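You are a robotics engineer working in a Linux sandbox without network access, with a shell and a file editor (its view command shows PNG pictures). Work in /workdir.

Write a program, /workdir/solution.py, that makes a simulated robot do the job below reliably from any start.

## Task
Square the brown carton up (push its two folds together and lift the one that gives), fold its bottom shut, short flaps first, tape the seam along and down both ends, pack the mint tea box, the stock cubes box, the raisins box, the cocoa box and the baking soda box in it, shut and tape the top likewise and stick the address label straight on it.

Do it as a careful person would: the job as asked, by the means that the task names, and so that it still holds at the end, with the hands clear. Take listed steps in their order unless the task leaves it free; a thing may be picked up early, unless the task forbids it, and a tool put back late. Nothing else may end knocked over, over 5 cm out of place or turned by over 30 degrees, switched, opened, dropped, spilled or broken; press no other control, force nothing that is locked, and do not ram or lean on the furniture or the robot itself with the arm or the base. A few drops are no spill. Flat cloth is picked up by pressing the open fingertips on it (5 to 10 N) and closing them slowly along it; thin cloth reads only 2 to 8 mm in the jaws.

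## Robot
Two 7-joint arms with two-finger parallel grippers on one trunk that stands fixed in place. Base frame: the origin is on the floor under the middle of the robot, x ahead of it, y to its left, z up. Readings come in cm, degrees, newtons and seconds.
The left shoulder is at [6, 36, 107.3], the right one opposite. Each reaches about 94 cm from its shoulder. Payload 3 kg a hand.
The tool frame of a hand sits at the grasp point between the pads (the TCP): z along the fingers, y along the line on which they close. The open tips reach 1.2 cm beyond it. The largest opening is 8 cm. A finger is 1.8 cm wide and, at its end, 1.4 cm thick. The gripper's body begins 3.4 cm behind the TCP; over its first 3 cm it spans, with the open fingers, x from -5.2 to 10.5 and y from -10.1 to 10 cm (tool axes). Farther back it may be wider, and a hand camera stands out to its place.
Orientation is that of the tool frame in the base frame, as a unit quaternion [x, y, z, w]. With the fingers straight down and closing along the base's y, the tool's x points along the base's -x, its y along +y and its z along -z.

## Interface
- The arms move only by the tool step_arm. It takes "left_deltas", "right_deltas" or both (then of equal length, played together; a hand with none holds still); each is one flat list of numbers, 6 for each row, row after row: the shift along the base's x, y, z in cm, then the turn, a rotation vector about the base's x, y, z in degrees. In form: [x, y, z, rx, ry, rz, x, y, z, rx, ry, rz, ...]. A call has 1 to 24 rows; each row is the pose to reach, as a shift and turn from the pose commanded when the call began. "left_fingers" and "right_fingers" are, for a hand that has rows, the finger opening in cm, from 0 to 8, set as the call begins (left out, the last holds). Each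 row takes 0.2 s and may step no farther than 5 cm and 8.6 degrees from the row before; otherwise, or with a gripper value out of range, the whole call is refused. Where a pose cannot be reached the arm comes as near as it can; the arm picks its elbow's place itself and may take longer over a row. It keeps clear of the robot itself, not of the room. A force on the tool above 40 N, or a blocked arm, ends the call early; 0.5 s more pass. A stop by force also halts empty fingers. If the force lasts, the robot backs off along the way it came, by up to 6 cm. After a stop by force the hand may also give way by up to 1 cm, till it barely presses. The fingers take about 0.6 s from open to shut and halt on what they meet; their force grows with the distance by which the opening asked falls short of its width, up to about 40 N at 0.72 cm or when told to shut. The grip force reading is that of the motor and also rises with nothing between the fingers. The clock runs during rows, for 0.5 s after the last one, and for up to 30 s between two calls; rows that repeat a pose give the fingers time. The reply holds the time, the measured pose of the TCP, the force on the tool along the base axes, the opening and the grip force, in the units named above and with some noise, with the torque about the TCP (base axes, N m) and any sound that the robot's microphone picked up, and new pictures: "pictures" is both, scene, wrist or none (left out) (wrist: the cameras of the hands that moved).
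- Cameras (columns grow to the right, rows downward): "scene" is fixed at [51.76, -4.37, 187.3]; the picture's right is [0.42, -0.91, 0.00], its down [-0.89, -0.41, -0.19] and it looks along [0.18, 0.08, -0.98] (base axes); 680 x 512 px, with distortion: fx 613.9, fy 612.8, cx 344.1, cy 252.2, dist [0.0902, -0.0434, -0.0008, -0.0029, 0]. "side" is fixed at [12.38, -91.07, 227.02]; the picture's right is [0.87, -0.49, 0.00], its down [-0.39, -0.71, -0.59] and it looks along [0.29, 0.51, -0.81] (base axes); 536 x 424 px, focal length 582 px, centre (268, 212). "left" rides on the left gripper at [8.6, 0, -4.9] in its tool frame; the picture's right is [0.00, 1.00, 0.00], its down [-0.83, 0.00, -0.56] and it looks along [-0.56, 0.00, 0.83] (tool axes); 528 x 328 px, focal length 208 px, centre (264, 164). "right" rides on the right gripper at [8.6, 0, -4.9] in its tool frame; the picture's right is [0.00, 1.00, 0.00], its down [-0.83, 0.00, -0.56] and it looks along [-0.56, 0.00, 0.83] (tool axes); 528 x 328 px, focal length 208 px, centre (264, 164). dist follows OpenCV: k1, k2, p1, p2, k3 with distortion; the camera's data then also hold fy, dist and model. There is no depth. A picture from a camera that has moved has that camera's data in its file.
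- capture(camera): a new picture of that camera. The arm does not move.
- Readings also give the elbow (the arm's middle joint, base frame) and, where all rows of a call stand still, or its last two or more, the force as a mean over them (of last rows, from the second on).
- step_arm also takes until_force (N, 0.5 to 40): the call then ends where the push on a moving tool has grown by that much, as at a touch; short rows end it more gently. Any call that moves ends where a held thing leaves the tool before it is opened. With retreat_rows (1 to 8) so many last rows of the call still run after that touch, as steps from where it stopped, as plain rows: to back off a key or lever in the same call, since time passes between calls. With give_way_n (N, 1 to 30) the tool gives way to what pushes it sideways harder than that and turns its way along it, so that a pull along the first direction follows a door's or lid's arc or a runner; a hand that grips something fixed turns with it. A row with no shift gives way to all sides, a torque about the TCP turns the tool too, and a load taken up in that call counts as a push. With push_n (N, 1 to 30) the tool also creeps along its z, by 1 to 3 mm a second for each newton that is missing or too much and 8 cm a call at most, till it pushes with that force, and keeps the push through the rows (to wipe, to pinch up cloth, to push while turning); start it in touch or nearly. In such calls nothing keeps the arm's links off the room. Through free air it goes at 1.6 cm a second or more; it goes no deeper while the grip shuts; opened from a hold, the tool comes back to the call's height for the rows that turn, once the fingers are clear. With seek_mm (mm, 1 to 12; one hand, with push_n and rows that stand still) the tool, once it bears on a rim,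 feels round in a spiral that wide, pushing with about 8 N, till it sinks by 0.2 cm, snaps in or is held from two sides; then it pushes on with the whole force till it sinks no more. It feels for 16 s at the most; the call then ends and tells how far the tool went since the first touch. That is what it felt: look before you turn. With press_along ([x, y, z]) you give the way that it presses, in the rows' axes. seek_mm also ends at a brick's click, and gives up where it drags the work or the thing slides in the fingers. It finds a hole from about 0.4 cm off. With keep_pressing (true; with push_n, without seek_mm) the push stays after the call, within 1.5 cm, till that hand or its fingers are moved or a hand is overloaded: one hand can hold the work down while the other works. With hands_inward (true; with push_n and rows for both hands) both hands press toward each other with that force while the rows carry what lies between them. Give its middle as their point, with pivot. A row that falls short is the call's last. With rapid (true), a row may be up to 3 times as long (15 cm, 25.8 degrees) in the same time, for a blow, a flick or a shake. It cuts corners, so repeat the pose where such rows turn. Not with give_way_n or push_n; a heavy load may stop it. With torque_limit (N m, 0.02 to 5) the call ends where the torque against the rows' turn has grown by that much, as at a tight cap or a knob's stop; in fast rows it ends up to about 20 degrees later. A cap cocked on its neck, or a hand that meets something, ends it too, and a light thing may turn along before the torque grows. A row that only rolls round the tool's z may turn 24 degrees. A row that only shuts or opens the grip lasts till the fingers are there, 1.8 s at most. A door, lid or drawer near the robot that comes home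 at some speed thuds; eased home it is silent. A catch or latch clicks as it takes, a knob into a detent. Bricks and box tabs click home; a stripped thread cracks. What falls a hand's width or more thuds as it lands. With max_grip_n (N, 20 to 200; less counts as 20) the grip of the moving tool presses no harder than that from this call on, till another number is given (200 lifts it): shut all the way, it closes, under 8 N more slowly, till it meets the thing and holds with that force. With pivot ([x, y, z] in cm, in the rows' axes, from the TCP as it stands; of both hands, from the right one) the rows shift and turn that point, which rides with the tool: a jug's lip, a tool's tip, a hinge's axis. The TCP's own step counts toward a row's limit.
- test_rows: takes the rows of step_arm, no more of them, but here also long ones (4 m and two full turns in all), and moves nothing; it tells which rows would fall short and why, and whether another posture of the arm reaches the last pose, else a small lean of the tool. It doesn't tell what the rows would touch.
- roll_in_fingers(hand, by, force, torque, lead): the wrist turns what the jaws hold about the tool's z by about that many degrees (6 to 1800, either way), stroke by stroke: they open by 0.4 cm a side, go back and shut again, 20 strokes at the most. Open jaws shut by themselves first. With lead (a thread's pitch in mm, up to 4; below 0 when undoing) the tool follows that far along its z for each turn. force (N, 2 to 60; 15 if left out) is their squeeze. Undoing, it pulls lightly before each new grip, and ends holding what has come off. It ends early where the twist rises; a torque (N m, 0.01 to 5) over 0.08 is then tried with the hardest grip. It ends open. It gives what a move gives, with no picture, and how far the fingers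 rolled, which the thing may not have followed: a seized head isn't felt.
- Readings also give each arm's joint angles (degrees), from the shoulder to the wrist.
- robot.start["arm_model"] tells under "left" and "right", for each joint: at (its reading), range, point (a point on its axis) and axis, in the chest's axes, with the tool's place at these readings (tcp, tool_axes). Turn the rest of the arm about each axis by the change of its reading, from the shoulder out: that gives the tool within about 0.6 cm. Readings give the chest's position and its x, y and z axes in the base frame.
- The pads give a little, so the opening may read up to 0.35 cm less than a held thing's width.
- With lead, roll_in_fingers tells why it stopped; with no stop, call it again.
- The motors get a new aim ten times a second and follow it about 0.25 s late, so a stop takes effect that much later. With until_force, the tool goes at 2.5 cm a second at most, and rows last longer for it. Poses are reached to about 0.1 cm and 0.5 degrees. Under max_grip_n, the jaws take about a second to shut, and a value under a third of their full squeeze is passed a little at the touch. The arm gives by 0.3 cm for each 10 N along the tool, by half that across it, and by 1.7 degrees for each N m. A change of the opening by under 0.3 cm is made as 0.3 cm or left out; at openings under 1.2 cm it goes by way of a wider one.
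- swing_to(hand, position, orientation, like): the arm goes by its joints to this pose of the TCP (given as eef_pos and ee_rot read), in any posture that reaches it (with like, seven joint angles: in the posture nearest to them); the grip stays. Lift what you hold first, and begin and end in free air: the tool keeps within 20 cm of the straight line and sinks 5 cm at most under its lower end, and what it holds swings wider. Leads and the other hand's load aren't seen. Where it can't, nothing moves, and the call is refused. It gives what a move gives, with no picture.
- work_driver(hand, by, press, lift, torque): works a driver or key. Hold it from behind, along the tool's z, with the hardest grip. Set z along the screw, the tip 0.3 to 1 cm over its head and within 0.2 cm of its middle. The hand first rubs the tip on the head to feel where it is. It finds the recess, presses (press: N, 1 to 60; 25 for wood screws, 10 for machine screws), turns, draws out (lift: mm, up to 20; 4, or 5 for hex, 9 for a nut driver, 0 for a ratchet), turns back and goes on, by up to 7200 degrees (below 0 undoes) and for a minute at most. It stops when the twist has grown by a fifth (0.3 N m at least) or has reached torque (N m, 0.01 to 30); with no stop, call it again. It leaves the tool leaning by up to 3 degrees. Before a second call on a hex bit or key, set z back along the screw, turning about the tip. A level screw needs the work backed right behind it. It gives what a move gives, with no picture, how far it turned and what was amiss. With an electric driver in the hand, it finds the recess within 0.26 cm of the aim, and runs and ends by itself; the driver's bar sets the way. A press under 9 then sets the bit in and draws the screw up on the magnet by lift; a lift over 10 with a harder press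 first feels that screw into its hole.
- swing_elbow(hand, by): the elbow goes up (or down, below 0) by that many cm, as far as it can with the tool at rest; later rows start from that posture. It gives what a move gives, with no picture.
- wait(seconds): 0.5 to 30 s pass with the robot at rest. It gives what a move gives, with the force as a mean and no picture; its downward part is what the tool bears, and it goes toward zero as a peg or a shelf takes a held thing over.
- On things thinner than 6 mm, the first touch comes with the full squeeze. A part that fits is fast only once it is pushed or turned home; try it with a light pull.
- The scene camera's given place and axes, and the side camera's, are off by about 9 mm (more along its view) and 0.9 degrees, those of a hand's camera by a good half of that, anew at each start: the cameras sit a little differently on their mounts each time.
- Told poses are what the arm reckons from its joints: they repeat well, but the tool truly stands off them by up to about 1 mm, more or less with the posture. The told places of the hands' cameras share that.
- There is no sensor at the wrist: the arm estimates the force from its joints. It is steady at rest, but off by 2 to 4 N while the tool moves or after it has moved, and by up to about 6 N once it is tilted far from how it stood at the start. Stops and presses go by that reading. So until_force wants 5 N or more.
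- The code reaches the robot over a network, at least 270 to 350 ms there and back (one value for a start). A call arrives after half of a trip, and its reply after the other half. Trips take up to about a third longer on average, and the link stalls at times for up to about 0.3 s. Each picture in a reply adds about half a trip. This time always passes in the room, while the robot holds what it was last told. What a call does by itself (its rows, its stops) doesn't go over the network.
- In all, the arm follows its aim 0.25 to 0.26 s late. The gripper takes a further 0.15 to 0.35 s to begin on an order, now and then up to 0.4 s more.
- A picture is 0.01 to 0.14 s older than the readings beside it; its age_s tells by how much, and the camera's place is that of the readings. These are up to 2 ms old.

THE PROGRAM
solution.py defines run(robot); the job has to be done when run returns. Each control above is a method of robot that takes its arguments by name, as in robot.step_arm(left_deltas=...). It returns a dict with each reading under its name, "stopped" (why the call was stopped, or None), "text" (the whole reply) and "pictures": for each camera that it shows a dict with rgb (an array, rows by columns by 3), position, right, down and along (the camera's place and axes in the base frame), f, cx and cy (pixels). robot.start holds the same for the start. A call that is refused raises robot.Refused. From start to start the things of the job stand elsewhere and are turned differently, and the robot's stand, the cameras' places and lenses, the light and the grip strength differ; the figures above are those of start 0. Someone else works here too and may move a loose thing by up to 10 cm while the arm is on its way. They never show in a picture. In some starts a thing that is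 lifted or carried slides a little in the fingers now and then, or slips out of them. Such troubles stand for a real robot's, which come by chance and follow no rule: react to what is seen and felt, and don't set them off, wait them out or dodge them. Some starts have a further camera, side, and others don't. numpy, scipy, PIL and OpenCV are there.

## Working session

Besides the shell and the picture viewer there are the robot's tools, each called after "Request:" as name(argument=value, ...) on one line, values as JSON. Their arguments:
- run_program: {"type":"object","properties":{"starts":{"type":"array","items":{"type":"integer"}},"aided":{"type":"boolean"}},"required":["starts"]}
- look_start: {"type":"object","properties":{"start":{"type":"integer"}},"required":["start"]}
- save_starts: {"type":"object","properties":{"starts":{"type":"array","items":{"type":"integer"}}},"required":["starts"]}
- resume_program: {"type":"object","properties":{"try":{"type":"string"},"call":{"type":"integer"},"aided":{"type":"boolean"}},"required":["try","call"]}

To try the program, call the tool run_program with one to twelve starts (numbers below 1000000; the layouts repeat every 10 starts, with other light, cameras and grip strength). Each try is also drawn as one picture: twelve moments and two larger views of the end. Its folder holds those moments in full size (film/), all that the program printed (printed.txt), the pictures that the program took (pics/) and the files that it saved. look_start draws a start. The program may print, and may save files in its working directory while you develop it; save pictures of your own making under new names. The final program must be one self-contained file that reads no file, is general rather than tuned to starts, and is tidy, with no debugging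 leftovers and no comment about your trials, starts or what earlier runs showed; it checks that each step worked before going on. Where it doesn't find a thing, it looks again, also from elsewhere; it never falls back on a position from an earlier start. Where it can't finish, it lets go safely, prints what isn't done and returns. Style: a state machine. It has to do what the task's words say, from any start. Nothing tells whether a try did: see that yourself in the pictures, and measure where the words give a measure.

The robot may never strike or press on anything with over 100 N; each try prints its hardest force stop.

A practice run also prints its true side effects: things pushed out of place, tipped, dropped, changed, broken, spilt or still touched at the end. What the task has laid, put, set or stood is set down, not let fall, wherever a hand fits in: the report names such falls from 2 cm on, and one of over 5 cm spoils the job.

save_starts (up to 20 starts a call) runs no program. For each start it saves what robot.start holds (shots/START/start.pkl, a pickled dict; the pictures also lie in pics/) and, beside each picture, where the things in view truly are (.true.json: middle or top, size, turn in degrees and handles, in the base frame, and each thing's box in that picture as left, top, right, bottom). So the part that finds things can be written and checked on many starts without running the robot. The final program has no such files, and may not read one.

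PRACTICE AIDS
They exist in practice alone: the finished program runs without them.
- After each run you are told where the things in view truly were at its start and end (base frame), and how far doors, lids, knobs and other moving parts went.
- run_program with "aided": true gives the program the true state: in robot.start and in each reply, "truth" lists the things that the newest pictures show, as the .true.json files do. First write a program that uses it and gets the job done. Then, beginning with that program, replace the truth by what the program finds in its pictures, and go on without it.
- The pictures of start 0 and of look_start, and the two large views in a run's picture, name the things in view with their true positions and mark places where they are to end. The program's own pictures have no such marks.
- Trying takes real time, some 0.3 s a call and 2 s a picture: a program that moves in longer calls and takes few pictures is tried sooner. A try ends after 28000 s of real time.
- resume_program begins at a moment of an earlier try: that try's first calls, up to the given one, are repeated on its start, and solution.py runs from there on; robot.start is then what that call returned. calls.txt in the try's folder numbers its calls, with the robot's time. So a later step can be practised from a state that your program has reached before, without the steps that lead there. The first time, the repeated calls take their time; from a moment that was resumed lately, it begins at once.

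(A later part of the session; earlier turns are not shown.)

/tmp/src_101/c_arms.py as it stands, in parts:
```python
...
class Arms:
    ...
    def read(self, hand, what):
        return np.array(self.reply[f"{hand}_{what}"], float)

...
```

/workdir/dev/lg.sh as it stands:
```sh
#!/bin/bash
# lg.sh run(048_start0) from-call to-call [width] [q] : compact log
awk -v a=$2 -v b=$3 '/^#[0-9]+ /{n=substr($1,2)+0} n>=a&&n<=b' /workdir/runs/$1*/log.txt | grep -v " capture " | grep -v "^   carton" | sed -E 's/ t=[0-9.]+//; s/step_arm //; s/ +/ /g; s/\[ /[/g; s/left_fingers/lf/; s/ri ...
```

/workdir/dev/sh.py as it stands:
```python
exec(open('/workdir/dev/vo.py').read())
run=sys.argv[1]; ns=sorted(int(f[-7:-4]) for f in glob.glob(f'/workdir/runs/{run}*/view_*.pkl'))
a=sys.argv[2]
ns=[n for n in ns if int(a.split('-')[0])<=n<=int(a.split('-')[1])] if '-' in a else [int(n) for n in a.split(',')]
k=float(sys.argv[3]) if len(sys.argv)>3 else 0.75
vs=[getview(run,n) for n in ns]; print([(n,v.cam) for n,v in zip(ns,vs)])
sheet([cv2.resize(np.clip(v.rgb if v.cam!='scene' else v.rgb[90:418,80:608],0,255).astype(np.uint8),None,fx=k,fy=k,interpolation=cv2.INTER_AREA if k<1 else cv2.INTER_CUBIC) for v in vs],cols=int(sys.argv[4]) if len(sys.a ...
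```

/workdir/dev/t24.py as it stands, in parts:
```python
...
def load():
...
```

View /workdir/v/a.png

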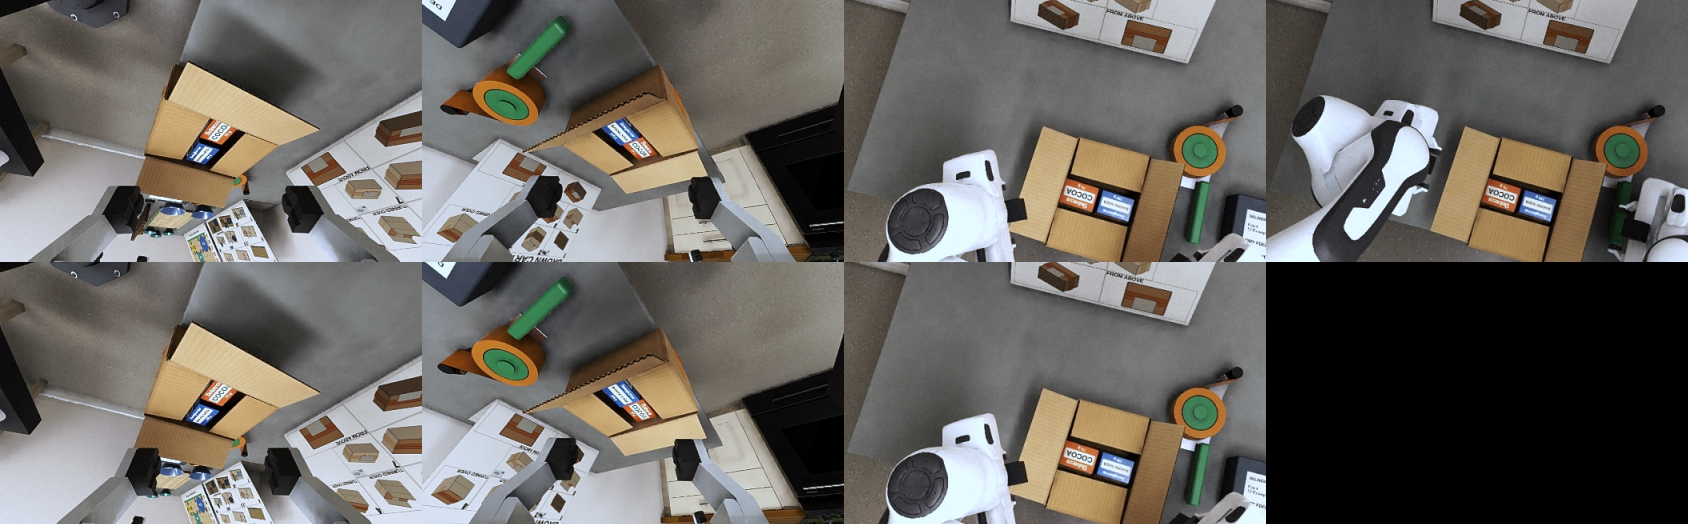

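```bash
cd /workdir; dev/lg.sh 101_start53 246 262 250 q; python3 - <<'EOF'
exec(open('/workdir/dev/vo.py').read())
for f in sorted(glob.glob('/workdir/runs/101_start53/view_2[4-6]*.pkl')):
    d=pickle.load(open(f,'rb')); print(f[-7:-4],d['camera'],d['truth']['brown carton front top flap']['now'],end=' | ')
EOF
python3 dev/sh.py 101_start53 246-262 0.8 4
```

```text
#246 |l p=[61.6 5.5 91.0] F=[0.3 2.2 -1.7] q=[60, 30, -39, 111, 59, 53, 69] 
== pack
#247 lf=8.0 |l p=[77.1 17.6 96.6] F=[1.4 -1.2 0.3] q=[38, 32, -27, 101, 36, 29, -81] 
#248 lf=8.0 |l p=[87.8 25.9 84.5] F=[0.8 -1.0 1.1] q=[17, 57, -12, 82, 5, 2, -169] 
 fit raisins 1 views [88.6 26.0 91.8] -> [88.8 25.9 91.3] 1.00
#250 |l p=[88.0 25.9 79.4] F=[0.7 -0.6 -0.9] q=[16, 64, -11, 78, 4, 0, -168] the left forearm leant on something, up to 5 N
#251 until_force=10 |l p=[88.0 25.9 76.3] F=[-0.2 -1.6 -1.5] q=[15, 68, -11, 74, 3, -1, -167] the left forearm leant on something, up to 16 N
#252 lf=0.0 |l p=[88.0 26.0 76.3] F=[0.0 -1.6 -1.7] q=[15, 68, -11, 74, 3, -1, -167] the left forearm leant on something, up to 6 N
#253 |l p=[88.0 25.9 81.2] F=[-0.9 -0.1 -1.9] q=[16, 61, -11, 79, 2, 1, -167] the left forearm leant on something, up to 6 N
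#254 |l p=[86.5 29.4 81.1] F=[0.2 -0.9 -1.2] q=[12, 58, -6, 79, 56, 10, -95] 
#255 |l p=[85.2 32.9 81.3] F=[-0.3 -0.7 -1.8] q=[12, 56, -14, 80, 75, 30, 16] 
#256 |l p=[84.4 34.7 79.4] F=[1.2 0.2 -2.3] q=[9, 58, -15, 78, 78, 38, 77] 
#257 until_force=7 |l p=[84.4 34.7 76.3] F=[0.3 0.9 -1.8] q=[9, 62, -15, 75, 80, 38, 75] stopped in row 19 TOUCH
#258 lf=8.0 |l p=[84.4 34.7 76.3] F=[0.6 0.4 -1.8] q=[9, 62, -15, 75, 80, 38, 75] 
#259 |l p=[82.2 37.0 80.1] F=[2.0 -0.6 -2.0] q=[8, 54, -16, 84, 80, 39, 72] 
== pack
#260 lf=6.6 |l p=[82.7 34.6 95.7] F=[0.5 -1.1 -0.4] q=[18, 37, -20, 92, 29, 31, -21] 
#261 lf=6.6 |l p=[83.2 32.4 85.3] F=[0.5 -0.3 -0.6] q=[15, 49, -13, 84, -19, 33, -112] 
 fit raisins 1 views [85.0 34.2 45.0] -> [85.0 34.2 44.6] 1.00
240 scene -47.5 | 249 left -57.4 | 262 left -75.4 | 267 scene -75.4 | [(249, 'left'), (262, 'left')]
```

View /workdir/v/a.png

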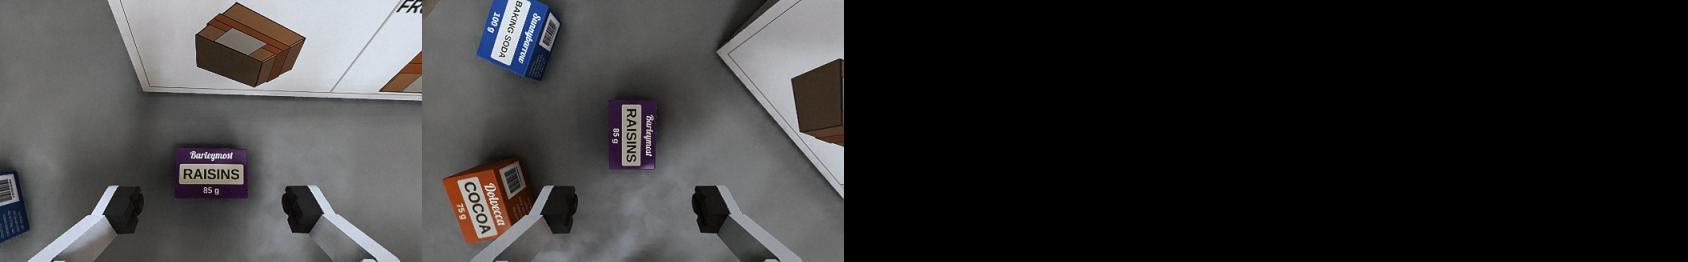

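```bash
cd /workdir; wc -l src/*.py; cat src/e_job.py | sed -n 1,420p
```

```text
   100 src/a_head.py
   177 src/b_shapes.py
   260 src/c_arms.py
   275 src/d_vision.py
  1104 src/e_job.py
  1916 total

# ----------------------------------------------------------------------------------------------------------- the job

STEPS = ("square the carton up", "fold its bottom shut", "tape its bottom", "pack the boxes", "fold its top shut",
         "tape its top", "stick the label on")
TRIES, VISITS = 7, 40
SEAM = -12
LABEL_PLACE = pose((0, 3.4, TOP))
GUN_GRASP, GUN_OPENING = pose((5.6, 0, -0.9), DOWN), 4.2
PRESS, TAIL, SLIDE_NOISE = 0.35, 4.9, 0.65
HOLDS = {"near": (turn(Y, -15) @ DOWN, -9, 0), "beside": (turn(X, -45) @ axes(-Z, Y), 6, 5),
         "middle": (turn(X, -35) @ axes(-Z, Y), 4, 0)}
BACK_EDGE = 95
BACK_OF_TABLE = np.vstack([block((BACK_EDGE + 0.7 * up, 125), (-60, 60), (TABLE + up,)) for up in (0, 25)])
PACK_LEAN = 26
HOVER = 8
END = LONG / 2 + CARD
STACKS = {"mint tea": 1, "stock cubes": -1, "raisins": -1, "cocoa": 1, "baking soda": -1}
PINCH_PITCH, LAY_PITCH = 30, 42
SPREAD_OPEN = (-52, -22, -52, -22)
PARKED = {hand: pose((36, 34 * side, 106), DOWN) for hand, side in SIDES.items()}
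PARKED_POSTURE = [0, -46, 0, 161, 0, 66, 0]
TAPING_POSTURE = {"right": [2, 44, 19, 70, 92, 54, 63]}
HOLDING_POSTURE = [14, 28, 0, 108, 77, 54, -135]
PEELING_POSTURE = [0, 5, 0, 155, 0, -20, -90]
LAYING_POSTURE = [12, 20, 30, 110, -74, 44, 15]


@dataclasses.dataclass
class Held:
    """A thing in a hand: the hand's pose in the thing's frame, the width gripped and the opening that frees it."""
    thing: Thing
    grasp: np.ndarray
    width: float
    opening: float


def inward_of(flap):
    return turn(Z, 90 * flap) @ Y


def leaning(flap, lean, camera):
    """Fingers down with the camera to this side, and the wrist leant out over a flap's hinge."""
    return turn(np.cross(inward_of(flap), Z), lean) @ axes(-Z, camera)


def flap_contact(flap, angle, reach, face=1):
    """A point on a flap's outer (1) or inner (-1) face and the normal there, in the carton's frame."""
    inward = inward_of(flap)
    hinge = -inward * (WIDE, LONG)[flap % 2] / 2 + Z * (LONG_HINGE, SHORT_HINGE)[flap % 2]
    outside = Z * sin(angle) - inward * cos(angle)
    return hinge + reach * (inward * sin(angle) + Z * cos(angle)) + outside * CARD * (face > 0), face * outside


def level_slope(corner):
    """The slope of the lower long wall at which both folds of a half-opened carton are equally high."""
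    return np.degrees(np.arctan2(WIDE * sin(corner), LONG + WIDE * cos(corner)))


def on_folds(corner, slope, squeeze, slide=0.0, sink=0.0, lean=(0, 0)):
    """Both hands on the folds of a carton that is being opened, in the frame of the flat carton on the table."""
    low = np.array([0, (WIDE - LONG) / 2 + slide, CARD - sink])
    out = Y * (0.3 * sin(corner / 2) - squeeze)
    left = low + LONG * np.array([0, cos(slope), sin(slope)]) + out
    right = low + WIDE * np.array([0, -cos(corner - slope), sin(corner - slope)]) - out
    upright = {"left": axes(-Z, Y), "right": turn(Z, -70) @ DOWN}
    tilt = {"left": turn(X, -lean[0]), "right": turn(X, lean[1])}
    return {"left": pose(left + tilt["left"] @ [0, 0.9, 1.0], tilt["left"] @ upright["left"]),
            "right": pose(right + tilt["right"] @ [0, -1.32, 0.5], tilt["right"] @ upright["right"])}


def gun_grasp(slid):
    return pose((-slid[0], 0, slid[1])) @ GUN_GRASP @ pose(R=turn(Y, slid[2]))


def gun_at(corner, x, height, tilt):
    """The tape gun with its roller along the end walls and over the seam, this high above the top; tilt 0 is straight down."""
    R = turn(Z, corner - 90) @ axes(-Y, sin(tilt) * X - cos(tilt) * Z)
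    return pose(np.array([x, 0, TOP + height]) - R @ ROLLER, R)


def on_butt(angle, camera):
    """The hand that lets the gun down by its butt, this far from upright, in the frame of the lying gun."""
    out, up = 1.15 * BUTT_TO_NOSE * (1 - sin(angle)), BUTT_TO_NOSE * cos(angle) + TABLE - GUN_HEIGHT
    return pose(BUTT + [out, 0, up], turn(Y, -45 * cos(angle)) @ axes(-Z, camera))


def on_long_walls(turned, squeeze, lift):
    """Both hands on the long walls of a carton that is being turned over, in the frame of its place on the table."""
    height = np.interp(turned, [0, 180], [BOTTOM_UP - 1.6, UPRIGHT + 1.6]) - TABLE + lift
    hands = {}
    for hand, side in SIDES.items():
        R = turn(Y, turned) @ axes(-side * Y, -Z) @ turn(Y, np.interp(turned, [0, 180], [36, -30]))
        hands[hand] = tip_on(R, np.array([0, side * (WIDE / 2 + CARD - squeeze), height]), side * Y)
    return hands


def on_label(past, height, pitch=LAY_PITCH):
    """The hand with its fingertips this far past the label's near end and this high above it, in the label's frame."""
    R = turn(Y, -pitch) @ axes(-Z, -Y)
    return pose(np.array([past - LABEL_LONG / 2, 0, height]) - TIP * R[:, 2], R)


def ways_of(frame, stances):
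    return {hand: [frame @ stance[hand] for stance in stances] for hand in stances[0]}


def goals_of(frame, stance):
    return {hand: frame @ T for hand, T in stance.items()}


class Job:
    """Each state is a method that does one step, checks it and returns the next state."""

    def __init__(self, robot):
        self.arms = Arms(robot)
        self.lenses = {camera: np.zeros(7) for camera in ("scene",) + HANDS}
        self.carton = Carton([70, 4, 0, 2, 0, 0, 0, 0])
        self.gun, self.label = Gun([66, -25, 0]), Label([66, -38, 0])
        self.boxes = [Box(name, [72, 30, 0]) for name in BOXES]
        self.packed, self.held, self.steps = [], {}, list(STEPS)
        self.edge = self.left_limit = self.spot = self.gun_home = self.at_hand = self.interrupted = None
        self.slid = self.seen = np.zeros(5)
        self.taped = self.peeled = False

    # Looking

    def view(self, camera):
        picture = self.arms.robot.capture(camera=camera)["pictures"][camera]
        return View(picture, self.lenses[camera], self.arms.solids(forearms=camera == "scene"))

    def things(self):
        return [self.carton, self.gun, self.label] + self.boxes

    def obstacles(self, *but):
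        return [solid for thing in self.things() if thing not in but for solid in thing.solids()]

    def floor(self):
        """A height at which a hand passes over everything."""
        return np.vstack(self.obstacles())[:, 2].max() + 2.5

    def travel(self, goals, like=None, **options):
        """Takes hands to their goals over everything, but a load as low as the things on its way allow."""
        for hand in self.held if list(self.held) == list(goals) else ():
            others = self.obstacles(self.held[hand].thing)
            for floor in np.arange(TABLE + 2.5, self.floor(), 3):
                way = self.arms.route(hand, goals[hand], floor, (like or {}).get(hand))
                if way and self.arms.clears(hand, way[:-1], others) and self.arms.apart({hand: way}):
                    if self.arms.follow({hand: way}, **options):
                        return
                    break
        self.arms.travel(goals, self.floor(), like=like, **options)

    def park(self, *hands):
        """Takes hands out of the way, and their arms back to an easy posture if they have drifted from it."""
        self.travel({hand: PARKED[hand] for hand in hands or HANDS})
        for hand in hands or HANDS:
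            if hand not in self.held and np.abs(self.arms.read(hand, "joint angles") - PARKED_POSTURE).max() > 22:
                self.arms.swing(hand, PARKED[hand], PARKED_POSTURE)

    def views_from(self, target, stations):
        """The views of hands that look at the target from these azimuths (each to its own side), elevations and distances."""
        goals = {}
        for hand, (azimuth, elevation, away) in stations.items():
            tries = (view_pose(target, SIDES[hand] * min(azimuth + by, 170), elevation - by / 4, away + by / 5) for by in range(0, 120, 10))
            T = next((T for T in tries if self.arms.reaches(hand, T)), None)
            if T is not None:
                goals[hand] = self.arms.raised(hand, T, self.floor())
        if goals:
            self.travel(goals)
        return [self.view(hand) for hand in goals]

    def look_for(self, thing, views, hands, radius=14):
        """Finds a thing in these views, or else from above and from other sides."""
        taken = [BACK_OF_TABLE + 3 * X] + (self.carton.solids() + self.gun.solids() if thing in self.boxes else [])
        if locate(thing, views, radius, taken):
            return
        self.park()
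        views = [self.view("scene")]
        for station, hand in itertools.product(((160, 55, 34), (110, 45, 34)), hands):
            if locate(thing, views, 28, taken):
                return
            views = self.views_from(thing.pose()[:3, 3], {hand: station}) + views
            self.park(hand)
        expect(locate(thing, views, 28, taken), f"the {thing.name} is not to be seen")

    def look_at_carton(self, corner=3.0, flaps=(6, 6, 6, 6)):
        """Measures the carton from both sides; corner and flaps say how far those angles may be from the expected."""
        self.carton.spread[3:] = corner, *flaps
        middle = self.carton.pose()[:3, 3]
        views = self.views_from(middle, {hand: (120 + side * self.carton.numbers[2], 42, 36) for hand, side in SIDES.items()})
        views.insert(0, self.view("scene"))
        self.look_for(self.carton, views, HANDS)
        for flap in (4, 6) if flaps[0] >= 15 else ():
            now = self.carton.numbers
            fits = [fit(self.carton.shape, np.r_[now[:flap], angle, now[flap + 1:]], self.carton.spread, views)
                    for angle in (now[flap], -55, -20, 15, 50)]
            self.carton.numbers = max(fits, key=lambda fitted: fitted[1] + 0.04 * (fitted is fits[0]))[0]
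        return views

    def approach_carton(self, stance, **options):
        """Takes the hands to a stance at the carton and makes sure from there that the carton has stayed in its place."""
        self.travel(stance(), **options)
        if not self.carton_in_place():
            self.look_at_carton()
            self.travel(stance(), **options)

    def carton_in_place(self):
        return fit(self.carton.shape, self.carton.numbers, self.carton.spread / 20, [self.view("scene")], reaches=(3, 3))[1] > LIKELY

    def take_carton(self):
        """Presses both hands on the standing carton's long walls; returns how far on_long_walls has turned for that."""
        turned = 180 * (self.carton.height == UPRIGHT)
        like = dict.fromkeys(HANDS, HOLDING_POSTURE + turned * np.eye(7)[6])
        self.park()
        self.approach_carton(lambda: goals_of(self.flat_frame(), on_long_walls(turned, -3, 0.1)), opening=8, like=like)
        for hand in HANDS:
            self.arms.lift_elbow(hand)
        self.arms.move(goals_of(self.flat_frame(), on_long_walls(turned, -0.3, 0)), step=1, hold=2)
        self.arms.move(goals_of(self.flat_frame(), on_long_walls(turned, 0.4, 0)), step=0.4, hold=3)
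        return turned

    def bring_carton_back(self):
        """Slides the standing carton back to its spot if it has left it."""
        if np.max(np.divide(gap(self.flat_frame(), self.flat_frame(self.spot)), (2.5, 7))) > 1:
            turned = self.take_carton()
            self.arms.move(ways_of(np.eye(4), [goals_of(blend(self.flat_frame(), self.flat_frame(self.spot), share), on_long_walls(turned, 0.4, 0.1))
                                               for share in np.linspace(0, 1, 6)]), step=1, degrees=2, hold=2)
            self.carton.numbers[:3] = self.spot
            self.arms.move(goals_of(self.flat_frame(), on_long_walls(turned, -4, 0.1)), step=1.5)
            self.look_at_carton()

    def flat_frame(self, numbers=None):
        return level(*(self.carton.numbers if numbers is None else numbers)[:3], TABLE)

    # Holding

    def take(self, hand, thing, width, opening, force=HARDEST):
        """Shuts the fingers on a thing of this width."""
        self.held[hand] = Held(thing, None, width, opening)
        self.note_grasp(hand, np.linalg.inv(thing.pose()) @ self.arms.aim[hand])
        self.arms.grip(hand, 0, force)
        expect(self.holds(hand) and abs(self.arms.read(hand, "opening") - width) < 0.6, f"the {thing.name} is not in the fingers")

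    def reach_and_take(self, hand, thing, grasp, *grip):
        """Goes along the fingers to a grasp, given in the thing's frame, and takes the thing."""
        T = thing.pose() @ grasp
        self.arms.move({hand: T @ pose(-Z * 4.5)}, step=2.5)
        expect(not self.arms.touch(hand, T, step=0.6, force=10), f"the fingers do not get round the {thing.name}")
        self.take(hand, thing, *grip)

    def note_grasp(self, hand, grasp):
        thing, self.held[hand].grasp = self.held[hand].thing, grasp
        self.arms.load[hand] = [apply(np.linalg.inv(thing.pose() @ grasp), solid) for solid in thing.solids()]

    def holds(self, hand):
        return self.arms.read(hand, "opening") > max(self.held[hand].width / 2, self.held[hand].width - 2) - 0.1

    def let_go(self, hand):
        self.arms.load[hand] = []
        self.arms.grip(hand, self.held.pop(hand).opening)

    def set_down(self, hand, T):
        """Carries what the hand holds to this pose of the hand, lowers it until it stands, lets go and draws back."""
        self.travel({hand: shifted(T, Z * 3)}, step=3.5, degrees=7)
        expect(self.holds(hand), f"the {self.held[hand].thing.name} has left the fingers")
        self.arms.touch(hand, shifted(T, -Z * 1.5), step=0.2, force=7)
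        self.let_go(hand)
        self.arms.move({hand: self.arms.aim[hand] @ pose(-Z * 5)}, step=2)

    def has_room(self, hand, opening, obstacles, *way):
        """Whether the arm reaches these poses, and it and the hand are clear of the table and the obstacles on the way."""
        rooms = [solid for leg in zip(way, way[1:]) for solid in hand_at(opening, *leg)]
        return (np.vstack(rooms)[:, 2].min() > TABLE + 0.4 and self.arms.reaches(hand, *way)
                and clearance(rooms + [self.arms.forearm(hand, T) for T in way], obstacles) > 0.5)

    def presses_on(self, hand, point, opening, obstacles):
        """The poses in which the fingertips can press on a point from above."""
        for lean, camera, side in itertools.product((0, 15, 28, 40, 55), (-X, X), (0, 22, -22, 45, -45, 68, -68, 90)):
            T = tip_on(turn(Z, side) @ turn(Y, -lean) @ axes(-Z, camera), point, Z, opening)
            if self.has_room(hand, opening, obstacles, T, shifted(T, Z * 15)):
                yield T

    def fallen_grasp(self, hand, thing, across, centre, out, opening, way_up):
        """Takes the hand over a grasp that closes across an axis of a thing, this far out from a centre; returns it or None."""
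        others, down = self.obstacles(thing) + [BACK_OF_TABLE], -thing.pose()[2, :3]
        for lean, side in itertools.product((0, 15, -15, 30, -30, 45, -45), (1, -1)):
            along = turn(across, lean) @ unit(down - (down @ across) * across)
            grasp = pose(centre - out * along, axes(along, side * np.cross(across, along)))
            T = thing.pose() @ grasp
            if (clearance(hand_at(opening, T), thing.solids()) > 0.3
                    and self.has_room(hand, opening, others, T @ pose(-Z * HOVER), T, *(shifted(T, by) for by in way_up))):
                self.travel({hand: T @ pose(-Z * HOVER)}, opening=opening)
                return grasp
        return None

    def drag(self, hand, T, motions):
        """Presses the fingertips on a thing and takes it through these motions over the table."""
        expect(self.arms.touch(hand, shifted(T, -Z * 2), step=0.4, force=6), "the fingers meet nothing")
        T, press = self.arms.aim[hand], dict(push_n=13, press_along=[0, 0, -1], keep_pressing=True)
        self.arms.move({hand: T}, hold=4, **press)
        self.arms.move({hand: [motion @ T for motion in motions]}, step=1, degrees=4, **press)
        self.arms.shift([hand], Z * 6, step=2)
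        self.arms.aim[hand] = self.arms.at(hand)

    # Boxes

    def grasps(self, box, packing):
        """Poses of the left hand round a box, in its frame, with their openings.

        For packing it is taken high up and off its middle, so that the hand fits into the carton with it.
        """
        back, depth = (5.4 - box.size[0] / 2, 1.0) if packing else (0, min(1.8, box.size[2] - 1.3))
        for lean in (PACK_LEAN,) if packing else (0, 15, 28, 40, 50, -15):
            for quarter in (0, 2) if packing else range(4):
                R = turn(Z, 90 * quarter) @ turn(Y, -lean) @ axes(-Z, X)
                tips = turn(Z, 90 * quarter) @ [-back, 0, box.size[2] / 2 - depth]
                yield pose(tips - TIP * R[:, 2], R), min(box.size[1 - quarter % 2] + 2, 8)

    def can_take(self, T, opening, obstacles):
        return self.has_room("left", opening, obstacles, T, shifted(T, Z * 22))

    def usable_grasps(self, box, packing, obstacles, numbers=None):
        return (grasp for grasp in self.grasps(box, packing) if self.can_take(box.pose(numbers) @ grasp[0], grasp[1], obstacles))

    def easiest_grasps(self, box, packing):
        grasps = self.usable_grasps(box, packing, self.obstacles(box))
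        return sorted(grasps, key=lambda grasp: self.arms.strain("left", box.pose() @ grasp[0]))

    def hover(self, box, grasp, opening):
        """Takes the left hand over a box and looks at it from there; returns whether it stands where it was thought to."""
        before, self.at_hand = box.pose(), self.boxes.index(box)
        self.travel({"left": shifted(before @ grasp, Z * HOVER)}, opening=opening)
        self.look_for(box, [self.view("left")], ["left"])
        return np.max(np.divide(gap(before, box.pose()), (1.5, 10))) < 1 and gap(self.arms.aim["left"], before @ grasp)[0] < HOVER + 1

    def pick(self, box, grasp, opening):
        """Takes a box, unless it turns out to stand elsewhere."""
        if not self.hover(box, grasp, opening):
            return False
        T = box.pose() @ grasp
        self.arms.move({"left": [shifted(T, Z * 5), shifted(T, Z * 3)]}, step=2)
        expect(not self.arms.touch("left", T, step=0.6, force=10), f"the fingers do not get round the {box.name} box")
        self.take("left", box, np.abs(grasp[:3, 1]) @ box.size, opening)
        self.arms.shift(["left"], Z * 5, step=2)
        return True

    def on_table(self, place):
        return self.edge + 5 < place[0] < 94 and place[1] < self.left_limit + 1

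    def drag_box(self, box):
        """Drags a box to the nearest place where the fingers get round it; returns whether there is a way."""
        others = self.obstacles(box)
        presses = list(self.presses_on("left", apply(box.pose(), Z * box.size[2] / 2), 0, others))
        for far, way in itertools.product((4, 7, 10, 14), range(0, 360, 30)):
            by = far * np.array([cos(way), sin(way), 0])
            numbers = box.numbers + by
            swept = np.vstack(box.solids(box.numbers + by / 4) + box.solids(numbers))
            if presses and self.on_table(numbers) and clearance([swept], others) > 0.5 and any(self.usable_grasps(box, False, others, numbers)):
                for T in presses:
                    if self.has_room("left", 0, others, T, shifted(T, by)):
                        if self.hover(box, np.linalg.inv(box.pose()) @ T, 0):
                            self.drag("left", T, [pose(by)])
                            box.numbers = numbers
                        return True
        return False

    def places_for(self, box):
        """Places and turns for a box on the table, the nearest first."""
        places = [[x, y] for x in np.arange(self.edge + 6, 86, 2.0) for y in np.arange(self.left_limit, self.spot[1] + 18, -2.0)]
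        places.sort(key=lambda place: np.hypot(*(place - box.numbers[:2])) - 2 * min(place[1] - self.spot[1], 28))
        yaws = sorted(range(0, 360, 45), key=lambda yaw: abs(wrap(yaw - box.numbers[2])))
        return [np.array([*place, yaw]) for place in places for yaw in yaws]

    def move_aside(self, box, keep_out):
        """Sets a box down clear of some solids and where the hand can take it for packing; returns whether there is a way."""
        others, later = self.obstacles(box), self.obstacles(box, self.carton) + self.opened_carton().solids()
        grasps = self.easiest_grasps(box, False)
        for room, numbers in itertools.product((3, 1), self.places_for(box) if grasps else ()):
            if clearance(box.solids(numbers), others + keep_out) > room and any(self.usable_grasps(box, True, later, numbers)):
                for grasp, opening in grasps:
                    T = box.pose(numbers) @ grasp
                    if self.can_take(T, opening, others) and self.arms.strain("left", T) < 60 / room:
                        if self.pick(box, grasp, opening):
                            self.set_down("left", T)
                            box.numbers = numbers
                        return True
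        return False

    def lay_flat(self, box):
        """Takes a fallen box and sets it down on the table, leaning toward its broad side; returns whether it could."""
        others, upright = self.obstacles(box), np.abs(box.pose()[2, :3])
        across = Y if upright[1] < 0.5 else X
        width = across @ box.size
        grasp = self.fallen_grasp("left", box, across, 0 * Z, upright @ box.size / 2 - 0.9, min(width + 2, 8), [Z * 12])
        for numbers, over in itertools.product(self.places_for(box) if grasp is not None else (), (0, 180)):
            R = turn(Z, numbers[2]) @ turn(across, over)
            along = R @ grasp[:3, 2]
            R = turn(np.cross(Z, along) + 1e-9 * X, np.clip(np.degrees(np.arccos(-along[2])) - 50, 0, 42)) @ R
            leant = pose((*numbers[:2], TABLE - (box.corners @ R[2]).min()), R)
            T = leant @ grasp
            if clearance([apply(leant, box.corners)], others) > 3 and self.has_room("left", 8, others, T, T @ pose(-Z * 5), shifted(T, Z * 12)):
                self.reach_and_take("left", box, grasp, width, min(width + 2, 8))
                self.set_down("left", T)
                box.numbers[:3] = numbers
                return True
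        return False

    # The tape gun

    def look_at_gun(self):
        """Takes the right hand over the gun's handle and measures the gun from there."""
        for _ in range(3):
            before = self.gun.pose()
            self.travel({"right": before @ shifted(GUN_GRASP, Z * 12)}, opening=GUN_OPENING)
            view = self.view("right")
            self.look_for(self.gun, [view], ["right"])
            if gap(before, self.gun.pose())[0] < 1.5 and gap(self.arms.aim["right"], before @ GUN_GRASP)[0] < 13:
                return
        raise Trouble("the tape gun does not stay in its place")
```

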